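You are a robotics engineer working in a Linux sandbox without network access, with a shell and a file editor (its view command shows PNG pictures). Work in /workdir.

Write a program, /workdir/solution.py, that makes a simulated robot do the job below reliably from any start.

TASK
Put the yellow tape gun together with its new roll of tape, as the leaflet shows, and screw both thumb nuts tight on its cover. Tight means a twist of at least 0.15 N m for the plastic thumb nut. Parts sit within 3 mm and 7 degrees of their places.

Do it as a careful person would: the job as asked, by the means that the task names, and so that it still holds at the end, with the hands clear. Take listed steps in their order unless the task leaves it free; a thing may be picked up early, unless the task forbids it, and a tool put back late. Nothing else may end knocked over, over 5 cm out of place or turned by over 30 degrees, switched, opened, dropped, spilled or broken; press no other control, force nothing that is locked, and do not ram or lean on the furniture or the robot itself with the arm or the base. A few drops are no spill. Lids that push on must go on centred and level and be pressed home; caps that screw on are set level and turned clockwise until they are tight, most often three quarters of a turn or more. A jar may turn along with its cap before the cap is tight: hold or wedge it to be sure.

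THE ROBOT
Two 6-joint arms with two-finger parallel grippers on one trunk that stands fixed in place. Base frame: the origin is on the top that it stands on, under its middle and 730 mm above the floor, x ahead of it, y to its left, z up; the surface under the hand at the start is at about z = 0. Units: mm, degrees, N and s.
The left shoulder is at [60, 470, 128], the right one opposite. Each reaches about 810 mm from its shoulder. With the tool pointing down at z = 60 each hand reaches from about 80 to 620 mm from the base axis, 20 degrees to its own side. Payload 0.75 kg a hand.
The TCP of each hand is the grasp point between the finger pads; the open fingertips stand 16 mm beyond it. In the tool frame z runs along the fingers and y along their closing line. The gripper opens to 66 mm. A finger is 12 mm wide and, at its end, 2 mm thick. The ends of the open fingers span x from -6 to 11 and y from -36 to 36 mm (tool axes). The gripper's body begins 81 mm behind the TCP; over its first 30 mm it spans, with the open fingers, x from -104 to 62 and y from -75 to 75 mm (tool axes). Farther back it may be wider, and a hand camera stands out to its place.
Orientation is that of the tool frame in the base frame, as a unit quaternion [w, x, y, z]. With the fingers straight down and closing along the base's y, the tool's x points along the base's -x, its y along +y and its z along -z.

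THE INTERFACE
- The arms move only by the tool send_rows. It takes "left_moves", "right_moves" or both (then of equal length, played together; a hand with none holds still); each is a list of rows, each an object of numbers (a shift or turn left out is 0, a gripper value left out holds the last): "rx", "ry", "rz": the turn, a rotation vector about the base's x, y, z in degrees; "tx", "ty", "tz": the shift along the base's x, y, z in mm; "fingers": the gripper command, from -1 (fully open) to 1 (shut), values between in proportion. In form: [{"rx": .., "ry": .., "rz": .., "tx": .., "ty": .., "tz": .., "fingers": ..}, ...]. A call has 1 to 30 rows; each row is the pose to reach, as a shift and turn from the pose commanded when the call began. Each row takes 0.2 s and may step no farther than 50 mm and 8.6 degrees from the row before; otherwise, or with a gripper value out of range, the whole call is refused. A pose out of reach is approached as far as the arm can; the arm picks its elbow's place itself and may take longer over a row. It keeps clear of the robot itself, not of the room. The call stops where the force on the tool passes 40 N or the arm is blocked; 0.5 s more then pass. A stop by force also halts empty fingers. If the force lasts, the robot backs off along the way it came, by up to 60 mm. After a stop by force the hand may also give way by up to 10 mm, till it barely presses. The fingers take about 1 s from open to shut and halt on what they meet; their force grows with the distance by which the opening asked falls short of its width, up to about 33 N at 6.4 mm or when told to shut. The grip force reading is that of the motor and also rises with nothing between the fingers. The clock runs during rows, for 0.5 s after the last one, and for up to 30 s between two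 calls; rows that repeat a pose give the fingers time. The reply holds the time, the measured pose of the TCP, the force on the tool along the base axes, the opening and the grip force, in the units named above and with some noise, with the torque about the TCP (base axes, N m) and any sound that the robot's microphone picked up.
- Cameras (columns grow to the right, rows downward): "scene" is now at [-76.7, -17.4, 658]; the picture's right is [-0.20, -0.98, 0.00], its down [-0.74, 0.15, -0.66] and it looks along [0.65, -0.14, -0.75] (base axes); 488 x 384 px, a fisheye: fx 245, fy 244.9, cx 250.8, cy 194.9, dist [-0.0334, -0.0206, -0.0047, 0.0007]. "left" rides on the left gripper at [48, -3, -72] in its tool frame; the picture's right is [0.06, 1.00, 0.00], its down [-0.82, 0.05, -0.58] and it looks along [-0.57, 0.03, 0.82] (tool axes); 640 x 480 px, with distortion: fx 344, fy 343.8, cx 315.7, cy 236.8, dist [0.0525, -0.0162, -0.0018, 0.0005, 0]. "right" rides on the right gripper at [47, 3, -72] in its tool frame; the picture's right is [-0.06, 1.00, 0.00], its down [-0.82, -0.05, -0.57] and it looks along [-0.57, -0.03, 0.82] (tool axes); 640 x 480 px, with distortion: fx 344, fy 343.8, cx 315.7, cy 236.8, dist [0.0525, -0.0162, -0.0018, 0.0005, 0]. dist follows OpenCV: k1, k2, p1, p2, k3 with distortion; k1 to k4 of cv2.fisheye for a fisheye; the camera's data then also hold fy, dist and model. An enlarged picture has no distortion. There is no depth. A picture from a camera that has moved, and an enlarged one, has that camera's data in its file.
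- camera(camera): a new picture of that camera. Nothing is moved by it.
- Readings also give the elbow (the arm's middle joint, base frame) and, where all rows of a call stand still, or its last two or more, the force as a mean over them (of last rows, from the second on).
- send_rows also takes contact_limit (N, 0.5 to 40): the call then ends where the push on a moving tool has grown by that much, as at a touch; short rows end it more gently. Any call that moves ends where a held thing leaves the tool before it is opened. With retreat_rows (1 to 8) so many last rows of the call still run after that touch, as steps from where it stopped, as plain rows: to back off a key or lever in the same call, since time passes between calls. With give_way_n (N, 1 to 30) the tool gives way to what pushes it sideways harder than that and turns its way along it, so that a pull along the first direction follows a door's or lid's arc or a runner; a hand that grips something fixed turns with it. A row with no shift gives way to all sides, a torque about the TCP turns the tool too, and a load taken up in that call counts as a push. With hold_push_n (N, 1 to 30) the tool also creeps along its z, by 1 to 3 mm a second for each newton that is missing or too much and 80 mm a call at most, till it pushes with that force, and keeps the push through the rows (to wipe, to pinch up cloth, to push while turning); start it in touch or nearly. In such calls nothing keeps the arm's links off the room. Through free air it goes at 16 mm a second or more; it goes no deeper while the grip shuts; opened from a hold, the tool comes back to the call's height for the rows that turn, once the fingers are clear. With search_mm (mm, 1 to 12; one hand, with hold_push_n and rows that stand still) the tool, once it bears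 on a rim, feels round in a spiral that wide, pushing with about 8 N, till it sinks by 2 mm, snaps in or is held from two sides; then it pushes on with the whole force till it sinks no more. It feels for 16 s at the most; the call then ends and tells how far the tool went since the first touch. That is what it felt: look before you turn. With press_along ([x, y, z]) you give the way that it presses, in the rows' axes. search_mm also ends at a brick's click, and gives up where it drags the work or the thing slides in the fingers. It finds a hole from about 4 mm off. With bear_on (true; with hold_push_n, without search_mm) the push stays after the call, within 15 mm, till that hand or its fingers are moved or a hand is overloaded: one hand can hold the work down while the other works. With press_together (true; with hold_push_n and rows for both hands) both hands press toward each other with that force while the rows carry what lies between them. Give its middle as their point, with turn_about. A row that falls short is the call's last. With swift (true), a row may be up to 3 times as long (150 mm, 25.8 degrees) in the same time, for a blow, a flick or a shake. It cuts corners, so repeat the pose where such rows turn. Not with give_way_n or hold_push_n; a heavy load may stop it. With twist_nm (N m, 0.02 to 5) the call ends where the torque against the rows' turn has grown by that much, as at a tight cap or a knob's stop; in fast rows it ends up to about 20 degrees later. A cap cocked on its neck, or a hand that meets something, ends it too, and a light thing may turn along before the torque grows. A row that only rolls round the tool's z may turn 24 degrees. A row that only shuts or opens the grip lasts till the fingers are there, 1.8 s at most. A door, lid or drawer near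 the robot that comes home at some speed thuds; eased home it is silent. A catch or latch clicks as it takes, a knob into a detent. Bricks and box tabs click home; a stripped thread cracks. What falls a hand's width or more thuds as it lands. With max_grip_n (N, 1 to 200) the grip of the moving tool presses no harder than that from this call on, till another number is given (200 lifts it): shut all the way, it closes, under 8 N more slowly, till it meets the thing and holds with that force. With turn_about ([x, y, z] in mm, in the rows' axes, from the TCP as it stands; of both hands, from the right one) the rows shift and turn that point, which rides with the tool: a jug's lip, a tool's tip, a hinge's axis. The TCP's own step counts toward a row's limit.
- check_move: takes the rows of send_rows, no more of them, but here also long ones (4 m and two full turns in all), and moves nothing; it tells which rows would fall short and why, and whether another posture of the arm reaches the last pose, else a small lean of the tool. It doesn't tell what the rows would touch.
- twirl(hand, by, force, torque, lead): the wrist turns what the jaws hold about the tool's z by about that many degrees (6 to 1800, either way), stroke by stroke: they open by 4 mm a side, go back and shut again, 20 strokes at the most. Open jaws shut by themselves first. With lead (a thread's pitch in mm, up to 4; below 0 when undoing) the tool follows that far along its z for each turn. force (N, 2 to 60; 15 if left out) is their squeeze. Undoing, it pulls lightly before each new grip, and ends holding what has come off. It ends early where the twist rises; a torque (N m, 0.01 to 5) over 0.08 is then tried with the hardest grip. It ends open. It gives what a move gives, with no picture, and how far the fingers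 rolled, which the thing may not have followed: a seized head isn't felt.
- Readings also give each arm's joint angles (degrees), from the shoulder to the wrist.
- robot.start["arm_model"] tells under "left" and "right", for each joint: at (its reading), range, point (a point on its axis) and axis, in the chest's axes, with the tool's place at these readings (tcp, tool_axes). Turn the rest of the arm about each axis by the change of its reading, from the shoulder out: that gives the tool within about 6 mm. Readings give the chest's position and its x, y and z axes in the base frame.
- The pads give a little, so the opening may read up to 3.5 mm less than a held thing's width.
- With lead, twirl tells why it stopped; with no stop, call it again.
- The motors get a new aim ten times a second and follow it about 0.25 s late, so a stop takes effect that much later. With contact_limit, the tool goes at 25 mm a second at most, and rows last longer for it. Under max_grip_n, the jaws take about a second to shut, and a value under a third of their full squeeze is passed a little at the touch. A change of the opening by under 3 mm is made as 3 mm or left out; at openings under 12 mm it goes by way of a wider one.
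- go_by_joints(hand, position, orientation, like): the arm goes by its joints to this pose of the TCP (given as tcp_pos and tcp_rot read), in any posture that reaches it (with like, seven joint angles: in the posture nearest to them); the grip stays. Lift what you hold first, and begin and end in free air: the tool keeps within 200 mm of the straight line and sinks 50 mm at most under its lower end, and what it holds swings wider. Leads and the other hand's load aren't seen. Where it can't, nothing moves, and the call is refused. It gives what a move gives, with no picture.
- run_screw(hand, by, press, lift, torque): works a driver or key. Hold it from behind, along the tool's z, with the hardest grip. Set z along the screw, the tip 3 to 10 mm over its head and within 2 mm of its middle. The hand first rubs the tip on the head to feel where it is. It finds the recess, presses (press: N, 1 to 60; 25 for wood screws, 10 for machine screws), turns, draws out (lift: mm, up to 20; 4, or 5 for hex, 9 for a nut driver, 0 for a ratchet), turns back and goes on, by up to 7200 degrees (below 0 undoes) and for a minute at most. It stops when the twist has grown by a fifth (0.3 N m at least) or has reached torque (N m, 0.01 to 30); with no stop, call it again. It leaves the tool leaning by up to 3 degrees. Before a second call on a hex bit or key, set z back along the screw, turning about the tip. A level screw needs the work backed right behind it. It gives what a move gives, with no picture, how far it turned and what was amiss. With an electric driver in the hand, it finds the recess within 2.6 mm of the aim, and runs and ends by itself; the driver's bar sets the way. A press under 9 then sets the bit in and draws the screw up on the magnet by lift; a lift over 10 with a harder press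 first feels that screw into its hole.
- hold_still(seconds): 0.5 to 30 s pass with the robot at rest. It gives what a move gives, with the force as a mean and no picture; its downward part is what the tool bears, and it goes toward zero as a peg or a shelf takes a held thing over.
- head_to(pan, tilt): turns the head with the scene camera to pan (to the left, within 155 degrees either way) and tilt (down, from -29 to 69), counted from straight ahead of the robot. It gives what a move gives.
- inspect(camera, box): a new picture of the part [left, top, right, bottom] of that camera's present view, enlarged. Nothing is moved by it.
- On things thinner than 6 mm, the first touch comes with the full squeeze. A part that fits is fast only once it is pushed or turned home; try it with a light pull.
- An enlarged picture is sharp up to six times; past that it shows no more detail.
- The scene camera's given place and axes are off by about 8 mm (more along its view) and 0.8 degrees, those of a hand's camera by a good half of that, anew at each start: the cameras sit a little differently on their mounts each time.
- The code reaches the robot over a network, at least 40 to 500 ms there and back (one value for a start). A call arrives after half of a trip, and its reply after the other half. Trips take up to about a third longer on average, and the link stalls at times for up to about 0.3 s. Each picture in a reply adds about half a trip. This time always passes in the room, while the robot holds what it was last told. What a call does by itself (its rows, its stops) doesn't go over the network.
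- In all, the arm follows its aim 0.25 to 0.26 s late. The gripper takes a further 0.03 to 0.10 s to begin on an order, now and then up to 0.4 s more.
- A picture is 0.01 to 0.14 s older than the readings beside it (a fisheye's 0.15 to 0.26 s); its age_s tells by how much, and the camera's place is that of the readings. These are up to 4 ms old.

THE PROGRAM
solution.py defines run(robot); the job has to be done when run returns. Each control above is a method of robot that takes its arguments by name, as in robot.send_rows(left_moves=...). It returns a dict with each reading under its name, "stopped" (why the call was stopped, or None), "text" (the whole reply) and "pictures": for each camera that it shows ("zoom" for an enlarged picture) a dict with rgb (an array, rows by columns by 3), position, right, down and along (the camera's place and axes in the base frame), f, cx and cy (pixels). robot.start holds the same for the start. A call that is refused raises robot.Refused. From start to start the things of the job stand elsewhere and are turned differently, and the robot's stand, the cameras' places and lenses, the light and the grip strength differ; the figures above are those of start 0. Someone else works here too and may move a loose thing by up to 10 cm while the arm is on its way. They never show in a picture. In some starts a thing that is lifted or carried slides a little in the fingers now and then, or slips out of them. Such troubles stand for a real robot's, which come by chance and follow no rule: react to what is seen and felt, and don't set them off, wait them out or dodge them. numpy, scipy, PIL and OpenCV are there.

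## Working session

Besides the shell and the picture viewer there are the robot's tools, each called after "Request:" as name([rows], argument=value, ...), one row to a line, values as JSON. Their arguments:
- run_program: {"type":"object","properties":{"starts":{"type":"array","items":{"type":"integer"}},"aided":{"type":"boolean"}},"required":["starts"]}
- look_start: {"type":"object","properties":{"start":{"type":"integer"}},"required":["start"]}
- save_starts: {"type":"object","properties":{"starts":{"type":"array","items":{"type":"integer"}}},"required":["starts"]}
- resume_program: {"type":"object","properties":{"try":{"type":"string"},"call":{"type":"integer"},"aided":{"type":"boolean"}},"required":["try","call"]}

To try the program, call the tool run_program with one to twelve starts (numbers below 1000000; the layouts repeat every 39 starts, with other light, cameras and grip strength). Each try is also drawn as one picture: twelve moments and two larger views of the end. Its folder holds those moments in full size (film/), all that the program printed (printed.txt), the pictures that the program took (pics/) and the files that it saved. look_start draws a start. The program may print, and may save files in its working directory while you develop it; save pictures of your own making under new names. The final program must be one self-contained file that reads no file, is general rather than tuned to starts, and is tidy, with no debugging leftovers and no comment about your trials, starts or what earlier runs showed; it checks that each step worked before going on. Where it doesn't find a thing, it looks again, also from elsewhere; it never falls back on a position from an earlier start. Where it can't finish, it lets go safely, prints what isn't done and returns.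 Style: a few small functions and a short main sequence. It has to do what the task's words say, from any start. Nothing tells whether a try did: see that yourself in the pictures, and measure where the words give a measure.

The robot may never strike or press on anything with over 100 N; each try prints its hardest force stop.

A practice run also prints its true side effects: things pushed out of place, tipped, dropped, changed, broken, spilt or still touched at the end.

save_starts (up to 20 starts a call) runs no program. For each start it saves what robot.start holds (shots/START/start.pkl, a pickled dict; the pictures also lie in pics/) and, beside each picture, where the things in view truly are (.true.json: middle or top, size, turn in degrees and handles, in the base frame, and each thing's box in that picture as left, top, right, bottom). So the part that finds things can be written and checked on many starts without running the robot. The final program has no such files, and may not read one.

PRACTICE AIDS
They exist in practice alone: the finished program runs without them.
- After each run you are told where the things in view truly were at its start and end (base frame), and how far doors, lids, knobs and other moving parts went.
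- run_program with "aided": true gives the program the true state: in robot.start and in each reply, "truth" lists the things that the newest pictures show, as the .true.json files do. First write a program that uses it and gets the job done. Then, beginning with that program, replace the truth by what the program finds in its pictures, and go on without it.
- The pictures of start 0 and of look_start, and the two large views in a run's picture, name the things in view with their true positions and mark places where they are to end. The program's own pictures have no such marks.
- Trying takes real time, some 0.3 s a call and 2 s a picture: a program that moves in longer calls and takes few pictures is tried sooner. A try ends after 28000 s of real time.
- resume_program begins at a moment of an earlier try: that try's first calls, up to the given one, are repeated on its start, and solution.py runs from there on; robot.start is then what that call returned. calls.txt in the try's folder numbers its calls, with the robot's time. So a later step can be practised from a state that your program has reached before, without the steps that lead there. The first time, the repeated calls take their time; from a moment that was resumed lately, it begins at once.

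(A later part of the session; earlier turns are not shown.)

View /workdir/dev/m0.png

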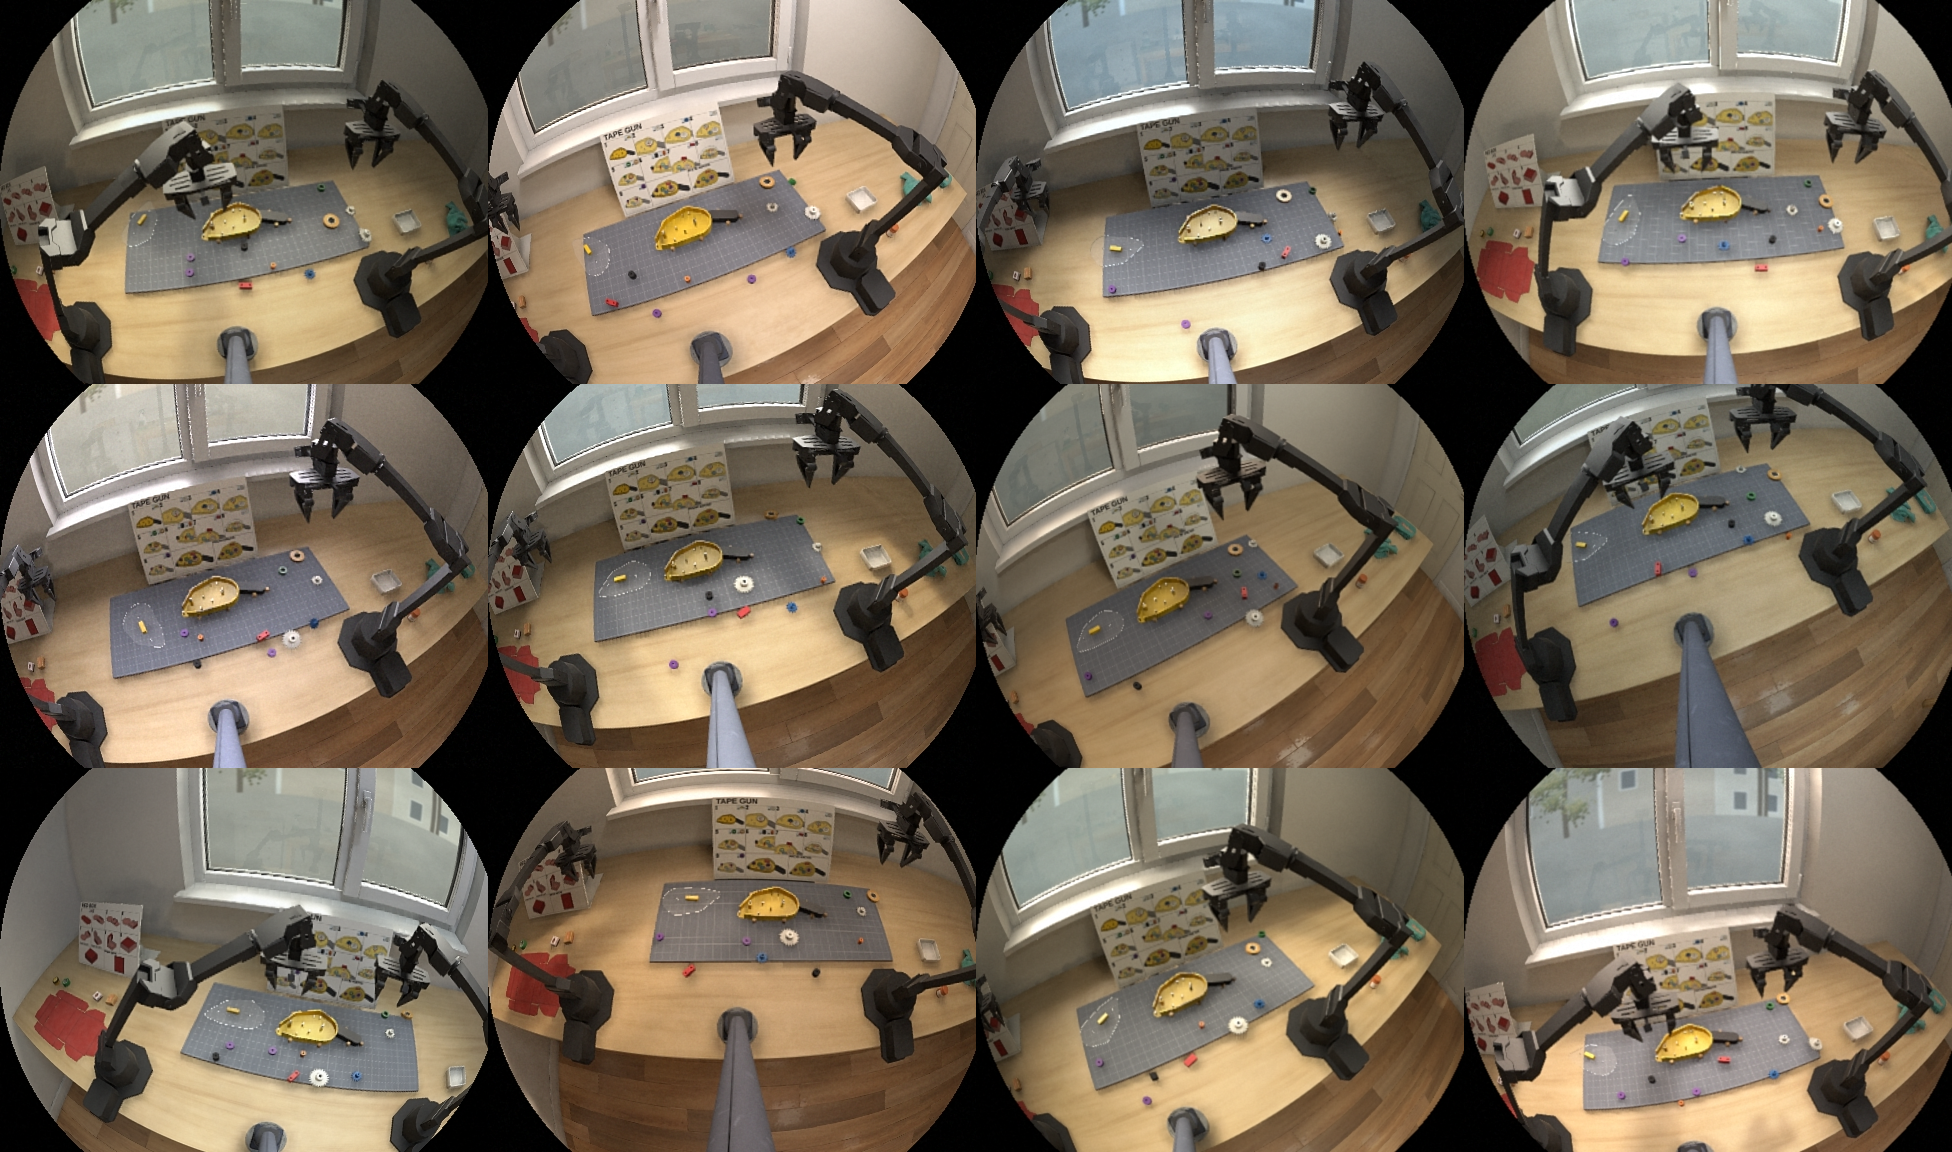

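```bash
cd /workdir && python3 - <<'E'
t=open('/workdir/dev/truths.txt').read().replace('.0','').replace(', ',',').replace('   ','')
i=t.index('plastic thumb nut')
L=t[i:].split('\n')
out=[]
for l in L:
    p=l.split()
    if p and p[0].isdigit(): out.append(f"{p[0]}:{p[1]}"+(f"y{p[3]}" if 'nut' not in cur else '')+(f"T{p[4]}" if p[4]!='0' else ''))
    else: cur=l; out.append('\n'+l+'\n')
print(' '.join(out))
E
grep -A1 -E '^[a-z]' dev/truths.txt | tail -22
cat > solution.py <<'E'
import numpy as np
def run(robot):
    r=robot.head_to(pan=-6,tilt=37)
    print(r['text'])
    print(r.keys())
    r=robot.camera(camera='scene')
    p=r['pictures']['scene']
    print(r.get('truth'))
    for t in r['truth']:
        if 'tape gun leaflet' in t['name']:
            b=t['box']
    r=robot.inspect(camera='scene',box=b)
    print(r['text'], {k:(v.shape if k=='rgb' else v) for k,v in r['pictures']['zoom'].items()})
    l,t,rr,bb=b
    mx,my=(l+rr)//2,(t+bb)//2
    for bx in ([l,t,mx+8,my+6],[mx-8,t,rr,my+6],[l,my-6,mx+8,bb],[mx-8,my-6,rr,bb]):
        r=robot.inspect(camera='scene',box=bx)
        print(r['text'], {k:(v.shape if k=='rgb' else v) for k,v in r['pictures']['zoom'].items()})
E
```

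```text
plastic thumb nut 74
 0:[281,89,16] 0:[232,96,16] 1:[148,102,5] 1:[148,-178,5] 2:[210,273,16] 2:[80,68,5] 3:[191,261,16] 3:[266,90,16] 4:[145,-171,5] 4:[279,52,16] 5:[77,115,5] 5:[193,-22,16] 6:[252,-202,16] 6:[247,222,16] 7:[106,205,5] 7:[164,-54,5] 8:[258,170,16] 8:[273,43,16] 9:[250,-28,16] 9:[270,235,16] 10:[110,71,5] 10:[265,165,16] 11:[204,-53,16] 11:[230,172,16] 12:[268,39,16] 12:[227,239,16] 13:[198,-177,16] 13:[198,-112,16] 14:[272,42,16] 14:[182,229,11]T40 15:[262,-84,16] 15:[255,-6,16] 16:[65,-75,5] 16:[146,198,5] 17:[249,240,16] 18:[230,154,16] 18:[204,93,16] 19:[195,61,16] 20:[107,-112,5] 20:[219,190,16] 21:[270,195,16] 21:[200,103,16] 22:[125,-142,5] 22:[68,133,5] 23:[195,-227,16] 23:[288,-9,16] 24:[277,235,16] 24:[226,183,16] 25:[228,65,16] 25:[227,221,16] 26:[259,81,16] 27:[175,-155,5] 27:[221,202,16] 28:[164,-85,5] 28:[218,110,16] 29:[121,-15,5] 29:[177,-31,5] 30:[182,162,11]T38 30:[129,54,5] 31:[146,-160,5] 31:[178,-26,5] 32:[104,26,5] 32:[205,217,16] 33:[196,168,16] 34:[151,-112,5] 34:[272,119,16] 35:[264,116,16] 35:[209,166,16] 36:[219,22,16] 36:[257,-88,16] 37:[173,-113,5] 37:[275,221,16] 38:[212,256,16] 38:[175,129,5] 
grey project board 36
 0:[345,-80,13]y-90 1:[345,-80,13]y-90 3:[345,-30,13]y-90 4:[345,-80,13]y-90 5:[345,-30,13]y-90 6:[345,-130,13]y-90 7:[345,-80,13]y-90 8:[345,-80,13]y-90 9:[345,-130,13]y-90 10:[345,-180,13]y-90 11:[345,-80,13]y-90 12:[345,-80,13]y-90 13:[345,-80,13]y-90 14:[345,-80,13]y-90 15:[345,-80,13]y-90 16:[345,-80,13]y-90 17:[345,-130,13]y-90 19:[345,-30,13]y-90 20:[345,-80,13]y-90 21:[345,-80,13]y-90 22:[345,-130,13]y-90 23:[345,-130,13]y-90 24:[345,-130,13]y-90 25:[345,-80,13]y-90 26:[345,-30,13]y-90 27:[345,-130,13]y-90 28:[345,-80,13]y-90 29:[345,-80,13]y-90 30:[345,-80,13]y-90 31:[345,-180,13]y-90 32:[345,-80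,13]y-90 33:[345,-80,13]y-90 35:[345,-130,13]y-90 36:[345,-180,13]y-90 37:[345,-80,13]y-90 38:[345,-30,13]y-90 
tape gun body 38
 0:[386,-92,30]y-90 1:[386,-92,30]y-90 2:[386,-92,30]y-90 3:[386,-42,30]y-90 4:[386,-92,30]y-90 5:[386,-42,30]y-90 6:[386,-142,30]y-90 7:[386,-92,30]y-90 8:[386,-92,30]y-90 9:[386,-142,30]y-90 10:[386,-192,30]y-90 11:[386,-92,30]y-90 12:[386,-92,30]y-90 13:[386,-92,30]y-90 14:[386,-92,30]y-90 15:[386,-92,30]y-90 16:[386,-92,30]y-90 17:[386,-142,30]y-90 18:[386,-92,30]y-90 19:[386,-42,30]y-90 20:[386,-92,30]y-90 21:[386,-92,30]y-90 22:[386,-142,30]y-90 23:[386,-142,30]y-90 24:[386,-142,30]y-90 25:[386,-92,30]y-90 26:[386,-42,30]y-90 27:[386,-142,30]y-90 28:[386,-92,30]y-90 29:[386,-92,30]y-90 30:[386,-92,30]y-90 31:[386,-192,30]y-90 32:[386,-92,30]y-90 33:[386,-92,30]y-90 35:[386,-142,30]y-90 36:[386,-192,30]y-90 37:[386,-92,30]y-90 38:[386,-42,30]y-90 
tape gun leaflet 28
 0:[610,-80,133]y-90 1:[610,-80,133]y-90 3:[610,-30,133]y-90 6:[614,-187,133]y-91 7:[615,-75,133]y-91 8:[617,-96,133]y-90 10:[610,-180,133]y-90 11:[610,-80,133]y-90 12:[610,-80,133]y-90 14:[610,-80,133]y-90 15:[610,-80,133]y-90 16:[617,-60,133]y-90 17:[610,-130,133]y-90 19:[615,-32,133]y-90 20:[610,-80,133]y-90 21:[610,-80,133]y-90 22:[615,-127,133]y-90 24:[610,-130,133]y-90 25:[610,-80,133]y-90 26:[616,-47,133]y-90 27:[616,-111,133]y-90 31:[610,-180,133]y-90 32:[614,-85,133]y-90 33:[610,-80,133]y-90 35:[613,-125,133]y-90 36:[610,-180,133]y-90 37:[610,-80,133]y-90 38:[618,-41,133]y-90 
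white tray 13
 0:[230,-680,14]y-90 1:[230,-680,14]y-90 2:[230,-680,14]y-90 3:[230,-630,14]y-90 18:[230,-680,14]y-90 22:[230,-730,14]y-90 23:[230,-730,14]y-90 24:[230,-730,14]y-90 25:[230,-680,14]y-90 27:[230,-730,14]y-90 29:[230,-680,14]y-90 33:[230,-680,14]y-90 34:[230,-680,14]y-90 
wooden stamp 21
 1:[290,670,11]y-82 2:[290,670,11]y-82 4:[290,670,11]y-82 5:[290,720,11]y-82 6:[290,620,11]y-82 9:[290,620,11]y-82 10:[290,570,11]y-82 13:[290,670,11]y-82 14:[290,670,11]y-82 17:[290,620,11]y-82 18:[290,670,11]y-82 22:[290,620,11]y-82 23:[290,620,11]y-82 27:[290,620,11]y-82 28:[290,670,11]y-82 29:[290,670,11]y-82 30:[290,670,11]y-82 31:[290,570,11]y-82 33:[290,670,11]y-82 34:[290,670,11]y-82 36:[290,570,11]y-82 
box leaflet 21
 1:[518,830,133]y-90 2:[518,830,133]y-90 4:[519,830,133]y-90 5:[519,880,133]y-90 6:[519,780,133]y-90 9:[518,780,133]y-90 10:[519,730,133]y-90 13:[518,830,133]y-90 14:[519,830,133]y-90 17:[518,780,133]y-90 18:[518,830,133]y-90 22:[519,780,133]y-90 23:[519,780,133]y-90 27:[519,780,133]y-90 28:[518,830,133]y-90 29:[519,830,133]y-90 30:[518,830,133]y-90 31:[518,730,133]y-90 33:[519,830,133]y-90 34:[519,830,133]y-90 36:[519,730,133]y-90 
guide roller 11
 3:[262,-343,21]y-2 6:[226,-446,21]y-53 10:[245,-166,21]y117 13:[265,-159,21]y-104 20:[286,-61,21]y-47 21:[282,-73,21]y-154 23:[272,-305,21]y159 28:[290,-284,21]y-137 32:[267,-45,21]y130 35:[257,-73,21]y31 36:[214,-511,21]y-43 
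paint pot 2
 29:[60,-690,24]y-90 34:[60,-690,24]y-90 


   0 [345.0, -80.0, 13.0] [780.0, 310.0, 25.0] -90.0 0 [0.0, 25.0] 
--
tape gun body 38
   0 [386.0, -92.0, 30.0] [280.0, 120.0, 38.0] -90.0 0 [11.0, 49.0] 
--
tape gun leaflet 28
   0 [610.0, -80.0, 133.0] [420.0, 193.0, 265.0] -90.0 0 [0.0, 265.0] 
--
white tray 13
   0 [230.0, -680.0, 14.0] [110.0, 85.0, 28.0] -90.0 0 [0.0, 28.0] 
--
wooden stamp 21
   1 [290.0, 670.0, 11.0] [36.0, 46.0, 21.0] -82.0 0 [0.0, 21.0] 
--
box leaflet 21
   1 [518.0, 830.0, 133.0] [420.0, 193.0, 265.0] -90.0 0 [0.0, 265.0] 
--
guide roller 11
   3 [262.0, -343.0, 21.0] [14.0, 14.0, 19.0] -2.0 0 [11.0, 30.0] 
--
paint pot 2
   29 [60.0, -690.0, 24.0] [35.0, 35.0, 48.0] -90.0 0 [0.0, 48.0] 
```

Request:
run_program(starts=[9], aided=true)

```text
start 9: the program crashed; ended at 2 s after 2 calls; force stops 0; side effects: none; picture: runs/003_start9/film.png
truly, at the start (base frame, mm): large reel gear middle [265.0, -155.0, 22.0], turned -90.0 degrees; idler gear middle [198.0, -70.0, 22.0], turned 16.0 degrees; small winding gear middle [377.0, -436.0, 22.0], turned -16.0 degrees; adhesive tape roll middle [455.0, -515.0, 17.0], turned -40.0 degrees; take-up spool middle [448.0, -397.0, 18.0], turned 76.0 degrees; nose roller middle [152.0, -225.0, 10.0], turned 27.0 degrees; reel guard middle [160.0, 135.0, 9.0], turned 134.0 degrees; tape gun cover middle [407.0, 156.0, 19.0], turned 83.0 degrees; plastic thumb nut middle [250.0, -28.0, 16.0], turned -102.0 degrees; plastic thumb nut middle [270.0, 235.0, 16.0], turned -132.0 degrees; wooden stamp middle [290.0, 620.0, 11.0], turned -82.0 degrees; box leaflet middle [518.0, 780.0, 133.0], turned -90.0 degrees; tape gun body middle [386.0, -142.0, 30.0], turned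 -90.0 degrees; grey project board middle [345.0, -130.0, 13.0], turned -90.0 degrees
truly, at the end (base frame, mm): large reel gear middle [265.0, -155.0, 22.0], turned -90.0 degrees; idler gear middle [198.0, -70.0, 22.0], turned 16.0 degrees; small winding gear middle [377.0, -436.0, 22.0], turned -16.0 degrees; adhesive tape roll middle [455.0, -515.0, 17.0], turned -40.0 degrees; take-up spool middle [448.0, -397.0, 18.0], turned 76.0 degrees; nose roller middle [152.0, -225.0, 10.0], turned 27.0 degrees; reel guard middle [160.0, 135.0, 9.0], turned 134.0 degrees; tape gun cover middle [407.0, 156.0, 19.0], turned 83.0 degrees; plastic thumb nut middle [250.0, -28.0, 16.0], turned -102.0 degrees; plastic thumb nut middle [270.0, 235.0, 16.0], turned -132.0 degrees; wooden stamp middle [290.0, 620.0, 11.0], turned -82.0 degrees; box leaflet middle [518.0, 780.0, 133.0], turned -90.0 degrees; tape gun body middle [386.0, -142.0, 30.0], turned -90.0 degrees; grey project board middle [345.0, -130.0, 13.0], turned -90.0 degrees
t axes', 'head pan, tilt', 'truth', 'pictures'])
[{'name': 'large reel gear', 'centre': [265.0, -155.0, 22.0], 'size': [60.0, 59.0, 21.0], 'yaw': -90.0, 'tilt': 0, 'foot_top_z': [11.0, 32.0]}, {'name': 'idler gear', 'centre': [198.0, -70.0, 22.0], 'size': [34.0, 34.0, 21.0], 'yaw': 16.0, 'tilt': 0, 'foot_top_z': [11.0, 32.0]}, {'name': 'small winding gear', 'centre': [377.0, -436.0, 22.0], 'size': [40.0, 39.0, 21.0], 'yaw': -16.0, 'tilt': 0, 'foot_top_z': [11.0, 32.0]}, {'name': 'adhesive tape roll', 'centre': [455.0, -515.0, 17.0], 'size': [54.0, 54.0, 13.0], 'yaw': -40.0, 'tilt': 0, 'foot_top_z': [11.0, 24.0]}, {'name': 'take-up spool', 'centre': [448.0, -397.0, 18.0], 'size': [29.0, 29.0, 14.0], 'yaw': 76.0, 'tilt': 0, 'foot_top_z': [11.0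, 25.0]}, {'name': 'nose roller', 'centre': [152.0, -225.0, 10.0], 'size': [21.0, 21.0, 19.0], 'yaw': 27.0, 'tilt': 0, 'foot_top_z': [0.0, 19.0]}, {'name': 'reel guard', 'centre': [160.0, 135.0, 9.0], 'size': [36.0, 14.0, 18.0], 'yaw': 134.0, 'tilt': 0, 'foot_top_z': [0.0, 18.0]}, {'name': 'tape gun cover', 'centre': [407.0, 156.0, 19.0], 'size': [195.0, 120.0, 16.0], 'yaw': 83.0, 'tilt': 0, 'foot_top_z': [11.0, 27.0]}, {'name': 'plastic thumb nut', 'centre': [250.0, -28.0, 16.0], 'size': [24.0, 24.0, 10.0], 'yaw': -102.0, 'tilt': 0, 'foot_top_z': [11.0, 21.0]}, {'name': 'plastic thumb nut', 'centre': [270.0, 235.0, 16.0], 'size': [24.0, 24.0, 10.0], 'yaw': -132.0, 'tilt': 0, 'foot_top_z': [11.0, 21.0]}, {'name': 'wooden stamp', 'centre': [290.0, 620.0, 11.0], 'size': [36.0, 46.0, 21.0], 'yaw': -82.0, 'tilt': 0, 'foot_top_z': [0.0, 21.0]}, {'name': 'box leaflet', 'centre': [518.0, 780.0, 133.0], 'size': [420.0, 193.0, 265.0], 'yaw': -90.0, 'tilt': 0, 'foot_top_z': [0.0, 265.0]}, {'name': 'tape gun body', 'centre': [386.0, -142.0, 30.0], 'size': [280.0, 120.0, 38.0], 'yaw': -90.0, 'tilt': 0, 'foot_top_z': [11.0, 49.0]}, {'name': 'grey project board', 'centre': [345.0, -130.0, 13.0], 'size': [780.0, 310.0, 25.0], 'yaw': -90.0, 'tilt': 0, 'foot_top_z': [0.0, 25.0]}]
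Traceback (most recent call last):
  File "solution.py", line 12, in run
    r=robot.inspect(camera='scene',box=b)
                                       ^
UnboundLocalError: cannot access local variable 'b' where it is not associated with a value
```

```bash
cd /workdir && ls runs/*; cat runs/003_start9/calls.txt; head -c 1800 runs/003_start9/printed.txt; cat > solution.py <<'E'
import numpy as np
def proj(p,X):
    d=np.array(X,float)-p['position']
    x,y,z=d@p['right'],d@p['down'],d@p['along']
    r=np.hypot(x,y); th=np.arctan2(r,z); k=p['dist']
    td=th*(1+k[0]*th**2+k[1]*th**4+k[2]*th**6+k[3]*th**8)
    return p['cx']+p['f']*td*x/r,p['cy']+p['fy']*td*y/r
def run(robot):
    r=robot.head_to(pan=-10,tilt=37)
    r=robot.camera(camera='scene')
    p=r['pictures']['scene']
    u,v=proj(p,[600,-130,133])
    u,v=int(u),int(v)
    b=[u-70,v-50,u+70,v+55]
    r=robot.inspect(camera='scene',box=b)
    print(r['text'], {k:(v.shape if k=='rgb' else v) for k,v in r['pictures']['zoom'].items()})
    l,t,rr,bb=b
    mx,my=(l+rr)//2,(t+bb)//2
    for bx in ([l,t,mx+8,my+6],[mx-8,t,rr,my+6],[l,my-6,mx+8,bb],[mx-8,my-6,rr,bb]):
        r=robot.inspect(camera='scene',box=bx)
        print(bx,{k:(v.shape if k=='rgb' else v) for k,v in r['pictures']['zoom'].items()})
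E
```

```text
calls.txt
film
film.png
pics
printed.txt
solution.py
1 1.5 s head_to
2 1.7 s camera
clock: 1.5
left_tcp_pos: [395.1, 469.6, 204.7]
left_tcp_rot: [-0.004, 0.001, 1.0, 0.002]
left_force: [-0.2, 0.3, 0.1]
left_torque: [-0.01, 0.17, 0.02]
left_opening: 66.0
left_grip_force: 0.1
left_joint angles: [0.2, -4.0, 0.0, 99.2, -0.2, 85.4, 0.1]
left_elbow: [98.1, 469.9, 431.2]
right_tcp_pos: [313.7, -377.2, 324.5]
right_tcp_rot: [-0.004, -0.001, 1.0, -0.001]
right_force: [-1.0, 0.4, -2.5]
right_torque: [0.01, -0.26, -0.06]
right_opening: 66.0
right_grip_force: 0.0
right_joint angles: [20.0, -13.8, 0.0, 86.3, 0.1, 108.1, 19.9]
right_elbow: [47.1, -474.9, 434.0]
chest position: [0.2, -0.2, 127.9]
chest axes: [[1.0, 0.0, 0.0], [0.0, 1.0, 0.0], [0.0, 0.0, 1.0]]
head pan, tilt: [-6.1, 37.0]
dict_keys(['stopped', 'text', 'clock', 'left_tcp_pos', 'left_tcp_rot', 'left_force', 'left_torque', 'left_opening', 'left_grip_force', 'left_joint angles', 'left_elbow', 'right_tcp_pos', 'right_tcp_rot', 'right_force', 'right_torque', 'right_opening', 'right_grip_force', 'right_joint angles', 'right_elbow', 'chest position', 'chest axes', 'head pan, tilt', 'truth', 'pictures'])
[{'name': 'large reel gear', 'centre': [265.0, -155.0, 22.0], 'size': [60.0, 59.0, 21.0], 'yaw': -90.0, 'tilt': 0, 'foot_top_z': [11.0, 32.0]}, {'name': 'idler gear', 'centre': [198.0, -70.0, 22.0], 'size': [34.0, 34.0, 21.0], 'yaw': 16.0, 'tilt': 0, 'foot_top_z': [11.0, 32.0]}, {'name': 'small winding gear', 'centre': [377.0, -436.0, 22.0], 'size': [40.0, 39.0, 21.0], 'yaw': -16.0, 'tilt': 0, 'foot_top_z': [11.0, 32.0]}, {'name': 'adhesive tape roll', 'centre': [455.0, -515.0, 17.0], 'size': [54.0, 54.0, 13.0], 'yaw': -40.0, 'tilt': 0, 'foot_top_z': [11.0, 24.0]}, {'name': 'take-up spool', 'centre': [448.0, -397.0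, 18.0], 'size': [29.0, 29.0, 14.0], 'yaw': 76.0, 'tilt': 0, 'foot_top_z': [11.0, 25.0]}, {'name'
```

Request:
run_program(starts=[9])

```text
start 9: the program ran to its end; ended at 4 s after 7 calls; force stops 0; side effects: none; picture: runs/004_start9/film.png
truly, at the start (base frame, mm): large reel gear middle [265.0, -155.0, 22.0], turned -90.0 degrees; idler gear middle [198.0, -70.0, 22.0], turned 16.0 degrees; small winding gear middle [377.0, -436.0, 22.0], turned -16.0 degrees; adhesive tape roll middle [455.0, -515.0, 17.0], turned -40.0 degrees; take-up spool middle [448.0, -397.0, 18.0], turned 76.0 degrees; nose roller middle [152.0, -225.0, 10.0], turned 27.0 degrees; reel guard middle [160.0, 135.0, 9.0], turned 134.0 degrees; tape gun cover middle [407.0, 156.0, 19.0], turned 83.0 degrees; plastic thumb nut middle [250.0, -28.0, 16.0], turned -102.0 degrees; plastic thumb nut middle [270.0, 235.0, 16.0], turned -132.0 degrees; wooden stamp middle [290.0, 620.0, 11.0], turned -82.0 degrees; box leaflet middle [518.0, 780.0, 133.0], turned -90.0 degrees; tape gun body middle [386.0, -142.0, 30.0], turned -90.0 degrees; grey project board middle [345.0, -130.0, 13.0], turned -90.0 degrees
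truly, at the end (base frame, mm): large reel gear middle [265.0, -155.0, 22.0], turned -90.0 degrees; idler gear middle [198.0, -70.0, 22.0], turned 16.0 degrees; small winding gear middle [377.0, -436.0, 22.0], turned -16.0 degrees; adhesive tape roll middle [455.0, -515.0, 17.0], turned -40.0 degrees; take-up spool middle [448.0, -397.0, 18.0], turned 76.0 degrees; nose roller middle [152.0, -225.0, 10.0], turned 27.0 degrees; reel guard middle [160.0, 135.0, 9.0], turned 134.0 degrees; tape gun cover middle [407.0, 156.0, 19.0], turned 83.0 degrees; plastic thumb nut middle [250.0, -28.0, 16.0], turned -102.0 degrees; plastic thumb nut middle [270.0, 235.0, 16.0], turned -132.0 degrees; wooden stamp middle [290.0, 620.0, 11.0], turned -82.0 degrees; box leaflet middle [518.0, 780.0, 133.0], turned -90.0 degrees; tape gun body middle [386.0, -142.0, 30.0], turned -90.0 degrees; grey project board middle [345.0, -130.0, 13.0], turned -90.0 degrees
3.30 times; it has an f, cx and cy of its own {'position': array([-66.2, -16.7, 676.5]), 'right': array([-0.1745, -0.9847,  0.    ]), 'down': array([-0.5928,  0.1051, -0.7985]), 'along': array([ 0.7862, -0.1394, -0.602 ]), 'f': 807.9, 'cx': 250.5, 'cy': 209.2, 'age_s': 0.23, 'rgb': (488, 488, 3)}
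[179, 152, 257, 210] {'position': array([-66.2, -16.7, 676.5]), 'right': array([-0.1745, -0.9847,  0.    ]), 'down': array([-0.5928,  0.1051, -0.7985]), 'along': array([ 0.7862, -0.1394, -0.602 ]), 'f': 1470.2, 'cx': 450.1, 'cy': 331.4, 'age_s': 0.21, 'rgb': (488, 488, 3)}
[241, 152, 319, 210] {'position': array([-66.2, -16.7, 676.5]), 'right': array([-0.1745, -0.9847,  0.    ]), 'down': array([-0.5928,  0.1051, -0.7985]), 'along': array([ 0.7862, -0.1394, -0.602 ]), 'f': 1477.8, 'cx': 59.7, 'cy': 331.9, 'age_s': 0.214, 'rgb': (488, 488, 3)}
[179, 198, 257, 257] {'position': array([-66.2, -16.7, 676.5]), 'right': array([-0.1745, -0.9847,  0.    ]), 'down': array([-0.5928,  0.1051, -0.7985]), 'along': array([ 0.7862, -0.1394, -0.602 ]), 'f': 1452.6, 'cx': 450.5, 'cy': 39.6, 'age_s': 0.227, 'rgb': (488, 488, 3)}
[241, 198, 319, 257] {'position': array([-66.2, -16.7, 676.5]), 'right': array([-0.1745, -0.9847,  0.    ]), 'down': array([-0.5928,  0.1051, -0.7985]), 'along': array([ 0.7862, -0.1394, -0.602 ]), 'f': 1457.6, 'cx': 59.7, 'cy': 39.7, 'age_s': 0.221, 'rgb': (488, 488, 3)}
```

```bash
cd /workdir && ls runs/004_start9/pics runs/004_start9/film; python3 - <<'E'
from PIL import Image
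import glob
f=sorted(glob.glob('runs/004_start9/pics/*zoom*.png'))
W=Image.new('RGB',(976,976))
for i,x in enumerate(f[1:]):
    W.paste(Image.open(x),(i%2*488,i//2*488))
W.resize((1700,1700),Image.LANCZOS).save('dev/v.png')
E
```

```text
runs/004_start9/film:
00_0s.png
01_0s.png
02_0s.png
03_2s.png
04_2s.png
05_2s.png
06_2s.png
07_2s.png
08_2s.png
09_4s.png
10_4s.png
11_4s.png

runs/004_start9/pics:
000_left.json
000_left.png
000_right.json
000_right.png
000_scene.json
000_scene.png
002_scene.json
002_scene.png
003_zoom.json
003_zoom.png
004_zoom.json
004_zoom.png
005_zoom.json
005_zoom.png
006_zoom.json
006_zoom.png
007_zoom.json
007_zoom.png
```

View /workdir/dev/v.png

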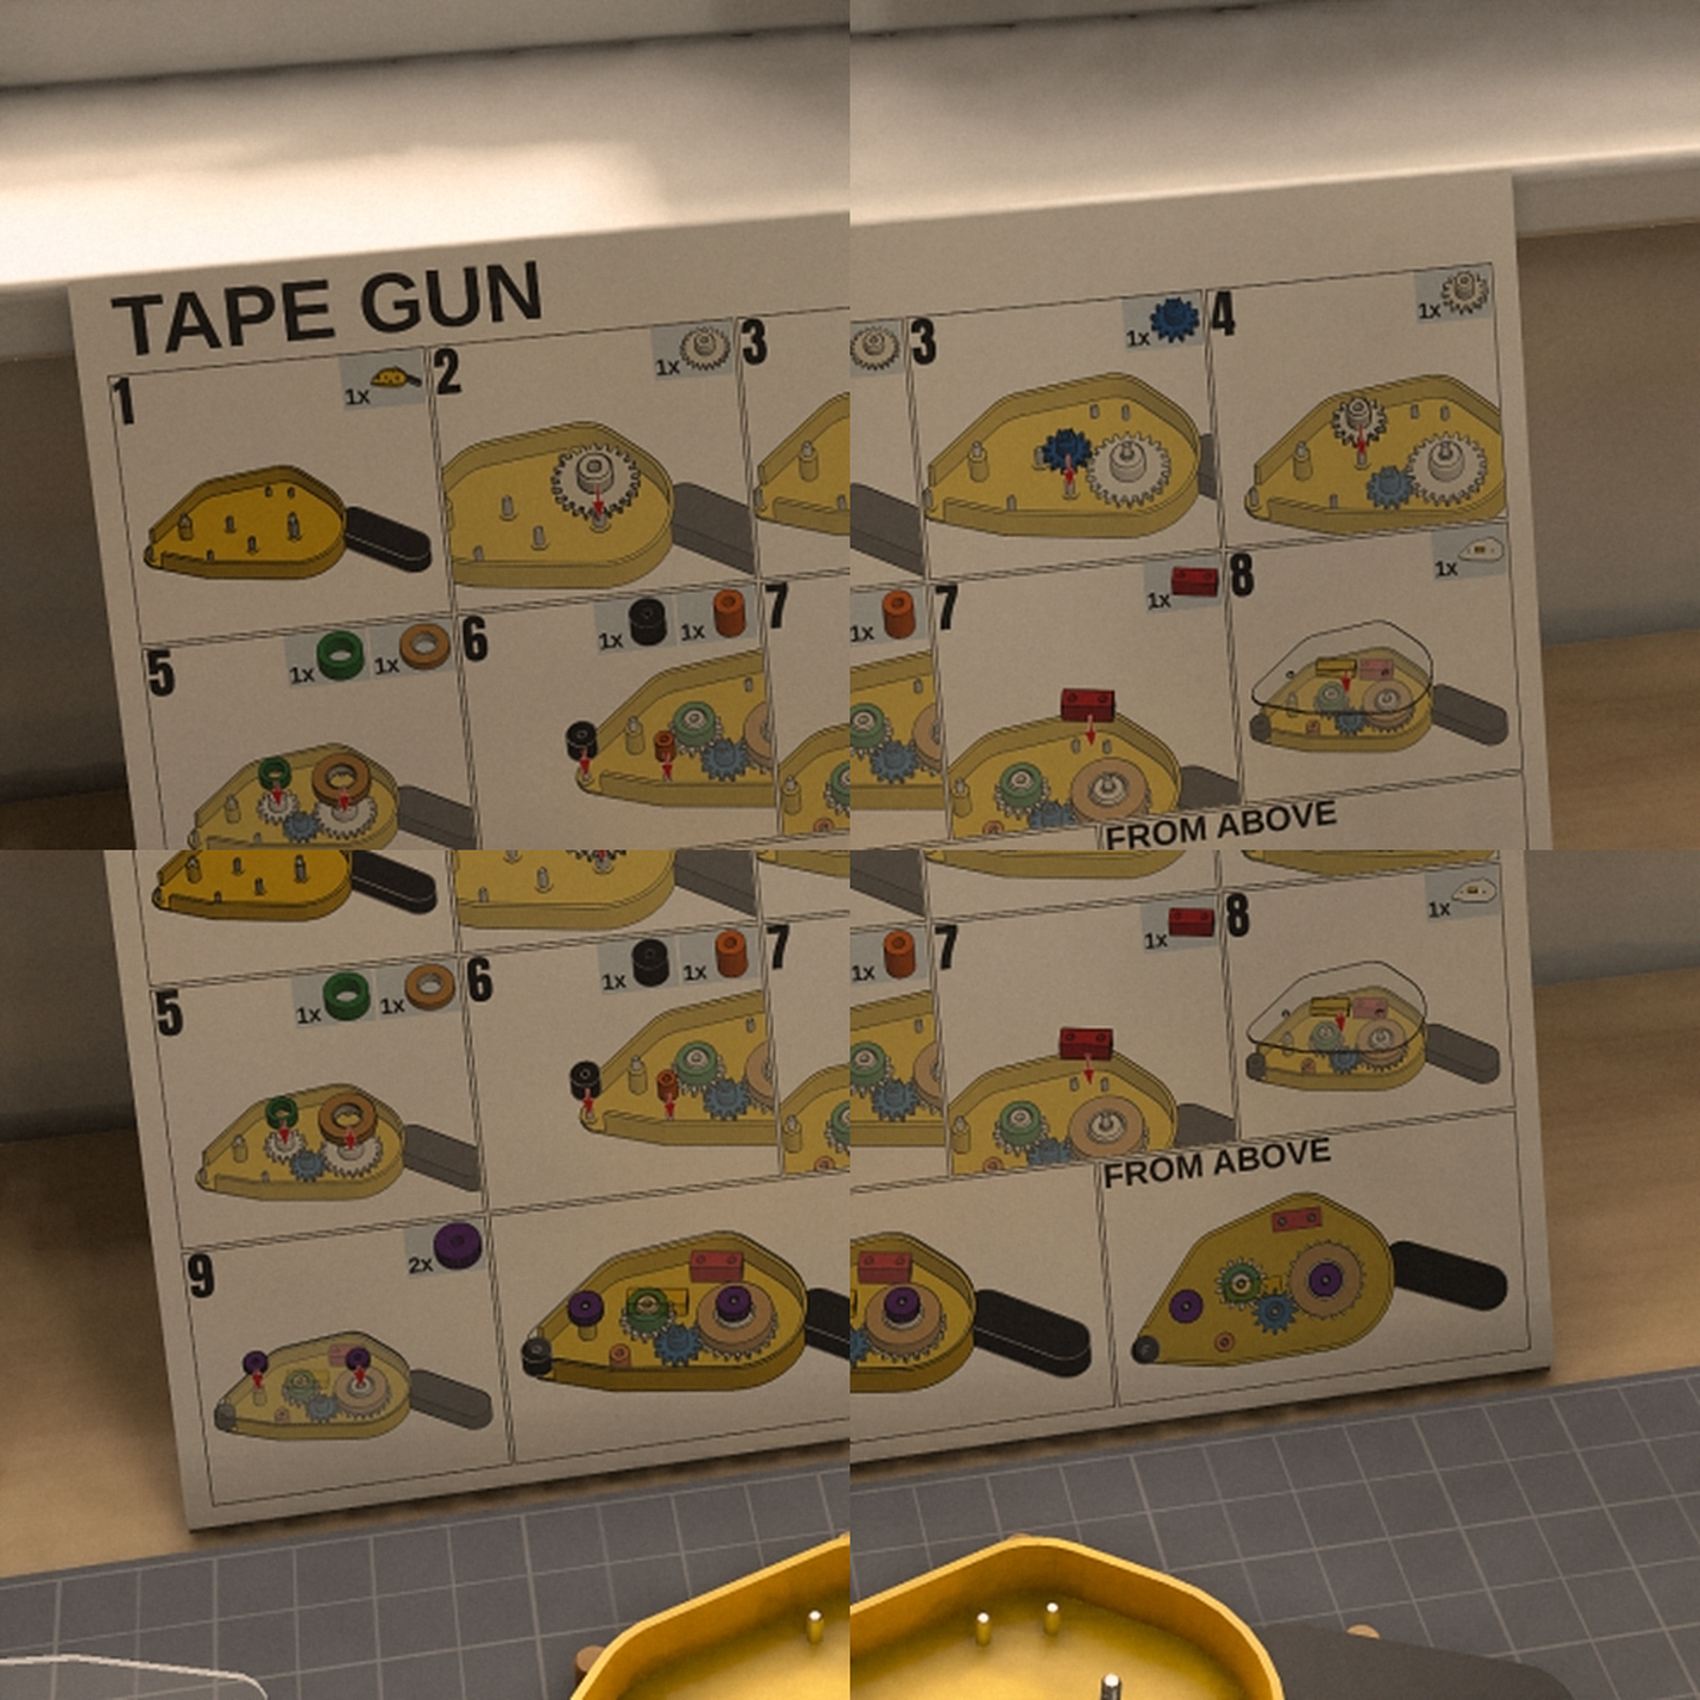

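```bash
cd /workdir && cat > solution.py <<'E'
import numpy as np, time, os
from scipy.spatial.transform import Rotation as Rot
def proj(p,X):
    d=np.array(X,float)-p['position']
    x,y,z=d@p['right'],d@p['down'],d@p['along']
    r=np.hypot(x,y); th=np.arctan2(r,z); k=p['dist']
    td=th*(1+k[0]*th**2+k[1]*th**4+k[2]*th**6+k[3]*th**8)
    return p['cx']+p['f']*td*x/r,p['cy']+p['fy']*td*y/r
def run(robot):
    print(os.getcwd(), os.listdir('.'))
    t=time.time()
    r=robot.head_to(pan=-10,tilt=55); print('head',time.time()-t, list(r['pictures'])); t=time.time()
    r=robot.camera(camera='scene'); print('cam',time.time()-t); t=time.time()
    p=r['pictures']['scene']
    for X in ([265,-155,22],[198,-70,22],[377,-436,22],[455,-515,17],[448,-397,18],[152,-225,10],[160,135,9],[407,156,19],[250,-28,16],[386,-100,30]):
        u,v=proj(p,X); h=36 if X[0] in (407,386) else 16
        r=robot.inspect(camera='scene',box=[u-h,v-h,u+h,v+h]); print('zoom',time.time()-t, r['pictures']['zoom']['f'],r['text'][-150:]); t=time.time()
    rows=[dict(tx=40*i/10,ty=260*i/10,tz=-220*i/10) for i in range(1,11)]
    r=robot.send_rows(right_moves=rows); print('rows',time.time()-t, list(r['pictures'])); t=time.time()
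    print(r['text'])
    r=robot.camera(camera='right'); print('cam',time.time()-t, list(r)); t=time.time()
    r=robot.inspect(camera='right',box=[160,20,440,300]); print('zoom',time.time()-t, {k:(v.shape if k=='rgb' else v) for k,v in r['pictures']['zoom'].items()}); t=time.time()
    r=robot.send_rows(right_moves=[dict(fingers=0.4)]); print('rows',time.time()-t); t=time.time()
    print(r['text'])
    r=robot.camera(camera='right'); print('cam',time.time()-t); t=time.time()
    r=robot.inspect(camera='right',box=[230,120,370,240]); print('zoom',time.time()-t, {k:(v.shape if k=='rgb' else v) for k,v in r['pictures']['zoom'].items()}); t=time.time()
    r=robot.send_rows(right_moves=[dict(fingers=1)]); print('rows',time.time()-t); t=time.time()
    r=robot.camera(camera='right'); print('cam',time.time()-t); t=time.time()
    u,v=proj(p,r['right_tcp_pos']); h=40
    r=robot.inspect(camera='scene',box=[u-h,v-h-15,u+h,v+h-15])
    print('END')
E
```

```text
(no output)
```

Request:
run_program(starts=[9])

```text
start 9: the program crashed; ended at 13 s after 20 calls; force stops 0; side effects: none; picture: runs/005_start9/film.png
truly, at the start (base frame, mm): large reel gear middle [265.0, -155.0, 22.0], turned -90.0 degrees; idler gear middle [198.0, -70.0, 22.0], turned 16.0 degrees; small winding gear middle [377.0, -436.0, 22.0], turned -16.0 degrees; adhesive tape roll middle [455.0, -515.0, 17.0], turned -40.0 degrees; take-up spool middle [448.0, -397.0, 18.0], turned 76.0 degrees; nose roller middle [152.0, -225.0, 10.0], turned 27.0 degrees; reel guard middle [160.0, 135.0, 9.0], turned 134.0 degrees; tape gun cover middle [407.0, 156.0, 19.0], turned 83.0 degrees; plastic thumb nut middle [250.0, -28.0, 16.0], turned -102.0 degrees; plastic thumb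 nut middle [270.0, 235.0, 16.0], turned -132.0 degrees; wooden stamp middle [290.0, 620.0, 11.0], turned -82.0 degrees; box leaflet middle [518.0, 780.0, 133.0], turned -90.0 degrees; tape gun body middle [386.0, -142.0, 30.0], turned -90.0 degrees; grey project board middle [345.0, -130.0, 13.0], turned -90.0 degrees
truly, at the end (base frame, mm): large reel gear middle [265.0, -155.0, 22.0], turned -90.0 degrees; idler gear middle [198.0, -70.0, 22.0], turned 16.0 degrees; small winding gear middle [377.0, -436.0, 22.0], turned -16.0 degrees; adhesive tape roll middle [455.0, -515.0, 17.0], turned -40.0 degrees; take-up spool middle [448.0, -397.0, 18.0], turned 76.0 degrees; nose roller middle [152.0, -225.0, 10.0], turned 27.0 degrees; reel guard middle [160.0, 135.0, 9.0], turned 134.0 degrees; tape gun cover middle [407.0, 156.0, 19.0], turned 83.0 degrees; plastic thumb nut middle [250.0, -28.0, 16.0], turned -102.0 degrees; plastic thumb nut middle [270.0, 235.0, 16.0], turned -132.0 degrees; grey project board middle [345.0, -130.0, 13.0], turned -90.0 degrees; tape gun body middle [386.0, -142.0, 30.0], turned -90.0 degrees; tape gun leaflet middle [610.0, -130.0, 133.0], turned -90.0 degrees; wooden stamp middle [290.0, 620.0, 11.0], turned -82.0 degrees; box leaflet middle [518.0, 780.0, 133.0], turned -90.0 degrees
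0.2, -4.0, 0.0, 99.3, -0.2, 85.3, 0.1]
left_elbow: [98.1, 469.9, 431.2]
right_tcp_pos: [350.5, -124.0, 101.8]
right_tcp_rot: [-0.007, -0.001, 1.0, -0.008]
right_force: [-7.5, -10.1, -1.7]
right_torque: [-0.26, 0.2, 0.04]
right_opening: 66.0
right_grip_force: 0.1
right_joint angles: [50.0, 22.0, 0.0, 84.0, 0.1, 75.3, 49.8]
right_elbow: [168.0, -341.9, 384.1]
right joints allow a turn about the tool's z of: [120.0, -220.0]
chest position: [0.2, -0.2, 127.9]
chest axes: [[1.0, 0.0, 0.0], [0.0, 1.0, 0.0], [0.0, 0.0, 1.0]]
head pan, tilt: [-10.1, 55.0]
cam 0.6585443019866943 ['stopped', 'text', 'taken', 'pictures']
zoom 0.501610279083252 {'position': array([ 303.1, -118.6,  172.6]), 'right': array([ 0.0598,  0.9981, -0.0176]), 'down': array([ 0.8217, -0.0391,  0.5685]), 'along': array([ 0.5667, -0.0484, -0.8225]), 'f': 599.0, 'cx': 346.8, 'cy': 369.8, 'age_s': 0.05, 'rgb': (480, 640, 3)}
rows 0.7720685005187988
clock: 10.3
left_tcp_pos: [395.2, 469.6, 204.4]
left_tcp_rot: [-0.004, 0.001, 1.0, 0.002]
left_force: [0.9, -1.6, 0.1]
left_mean force: [0.55, -0.13, 0.71]
left_torque: [-0.01, 0.09, 0.0]
left_opening: 66.0
left_grip_force: 0.1
left_joint angles: [0.2, -4.0, 0.0, 99.3, -0.2, 85.3, 0.1]
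left_elbow: [98.1, 469.9, 431.2]
right_tcp_pos: [351.5, -121.7, 101.1]
right_tcp_rot: [-0.003, 0.0, 1.0, -0.008]
right_force: [-5.6, -7.0, -0.9]
right_mean force: [-6.42, -8.04, -1.01]
right_torque: [-0.1, 0.07, -0.02]
right_opening: 19.8
right_grip_force: 0.0
right_joint angles: [50.2, 22.3, 0.0, 83.6, -0.2, 75.1, 50.1]
right_elbow: [168.2, -340.1, 382.9]
right joints allow a turn about the tool's z of: [120.0, -220.0]
chest position: [0.2, -0.2, 127.9]
chest axes: [[1.0, 0.0, 0.0], [0.0, 1.0, 0.0], [0.0, 0.0, 1.0]]
head pan, tilt: [-10.1, 55.0]
cam 0.535717248916626
zoom 0.49672818183898926 {'position': array([ 303.6, -117.5,  173.1]), 'right': array([ 0.0593,  0.9981, -0.015 ]), 'down': array([ 0.8208, -0.0402,  0.5698]), 'along': array([ 0.5681, -0.046 , -0.8216]), 'f': 1385.2, 'cx': 382.8, 'cy': 467.0, 'age_s': 0.028, 'rgb': (480, 640, 3)}
rows 0.705364465713501
cam 0.522892951965332
Traceback (most recent call last):
  File "solution.py", line 29, in run
    u,v=proj(p,r['right_tcp_pos']); h=40
               ~^^^^^^^^^^^^^^^^^
KeyError: 'right_tcp_pos'
```

```bash
cd /workdir; head -20 runs/005_start9/printed.txt; ls runs/005_start9/pics/*.png | xargs -n1 basename | tr '\n' ' '; cat > dev/mont.py <<'E'
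import sys
from PIL import Image, ImageDraw
def mont(files,out,cols=3,scale=1.0,crop=None):
    ims=[Image.open(f).convert('RGB') if isinstance(f,str) else Image.fromarray(f) for f in files]
    if crop: ims=[i.crop(crop) for i in ims]
    w=int(max(i.width for i in ims)*scale);h=int(max(i.height for i in ims)*scale)
    rows=(len(ims)+cols-1)//cols
    W=Image.new('RGB',(w*min(cols,len(ims)),h*rows))
    for k,i in enumerate(ims):
        i=i.resize((int(i.width*scale),int(i.height*scale)),Image.LANCZOS)
        if isinstance(files[k],str): ImageDraw.Draw(i).text((2,2),files[k].split('/')[-1][:-4],fill=(255,255,0))
        W.paste(i,(k%cols*w,k//cols*h))
    W.save(out)
if __name__=='__main__':
    mont(sys.argv[3:],'/workdir/dev/v.png',int(sys.argv[1]),float(sys.argv[2]))
E
python3 dev/mont.py 4 1 $(ls runs/005_start9/pics/*zoom.png | head -10)
```

```text
/workdir/runs/005_start9 ['.link', 'solution.py', 'printed.txt', 'pics']
head 0.62239670753479 []
cam 0.5563671588897705
zoom 0.5160989761352539 1820.5 7.43 times; it has an f, cx and cy of its own
zoom 0.45674657821655273 1820.5 7.43 times; it has an f, cx and cy of its own
zoom 0.4493405818939209 1820.5 7.43 times; it has an f, cx and cy of its own
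zoom 0.43482542037963867 1820.5 7.43 times; it has an f, cx and cy of its own
zoom 0.42774152755737305 1820.5 7.43 times; it has an f, cx and cy of its own
zoom 0.4541800022125244 1820.5 7.43 times; it has an f, cx and cy of its own
zoom 0.42760467529296875 1820.5 7.43 times; it has an f, cx and cy of its own
zoom 0.5985620021820068 1445.3 5.90 times; it has an f, cx and cy of its own
zoom 0.42189908027648926 1820.5 7.43 times; it has an f, cx and cy of its own
zoom 0.4560558795928955 1623.6 6.63 times; it has an f, cx and cy of its own
rows 1.3745708465576172 []
clock: 8.0
left_tcp_pos: [395.2, 469.6, 204.5]
left_tcp_rot: [-0.004, 0.001, 1.0, 0.002]
left_force: [0.6, 0.0, 0.6]
left_torque: [0.0, 0.07, 0.01]
left_opening: 66.0
000_left.png 000_right.png 000_scene.png 002_scene.png 003_zoom.png 004_zoom.png 005_zoom.png 006_zoom.png 007_zoom.png 008_zoom.png 009_zoom.png 010_zoom.png 011_zoom.png 012_zoom.png 015_right.png 016_zoom.png 018_right.png 019_zoom.png 021_right.png 
```

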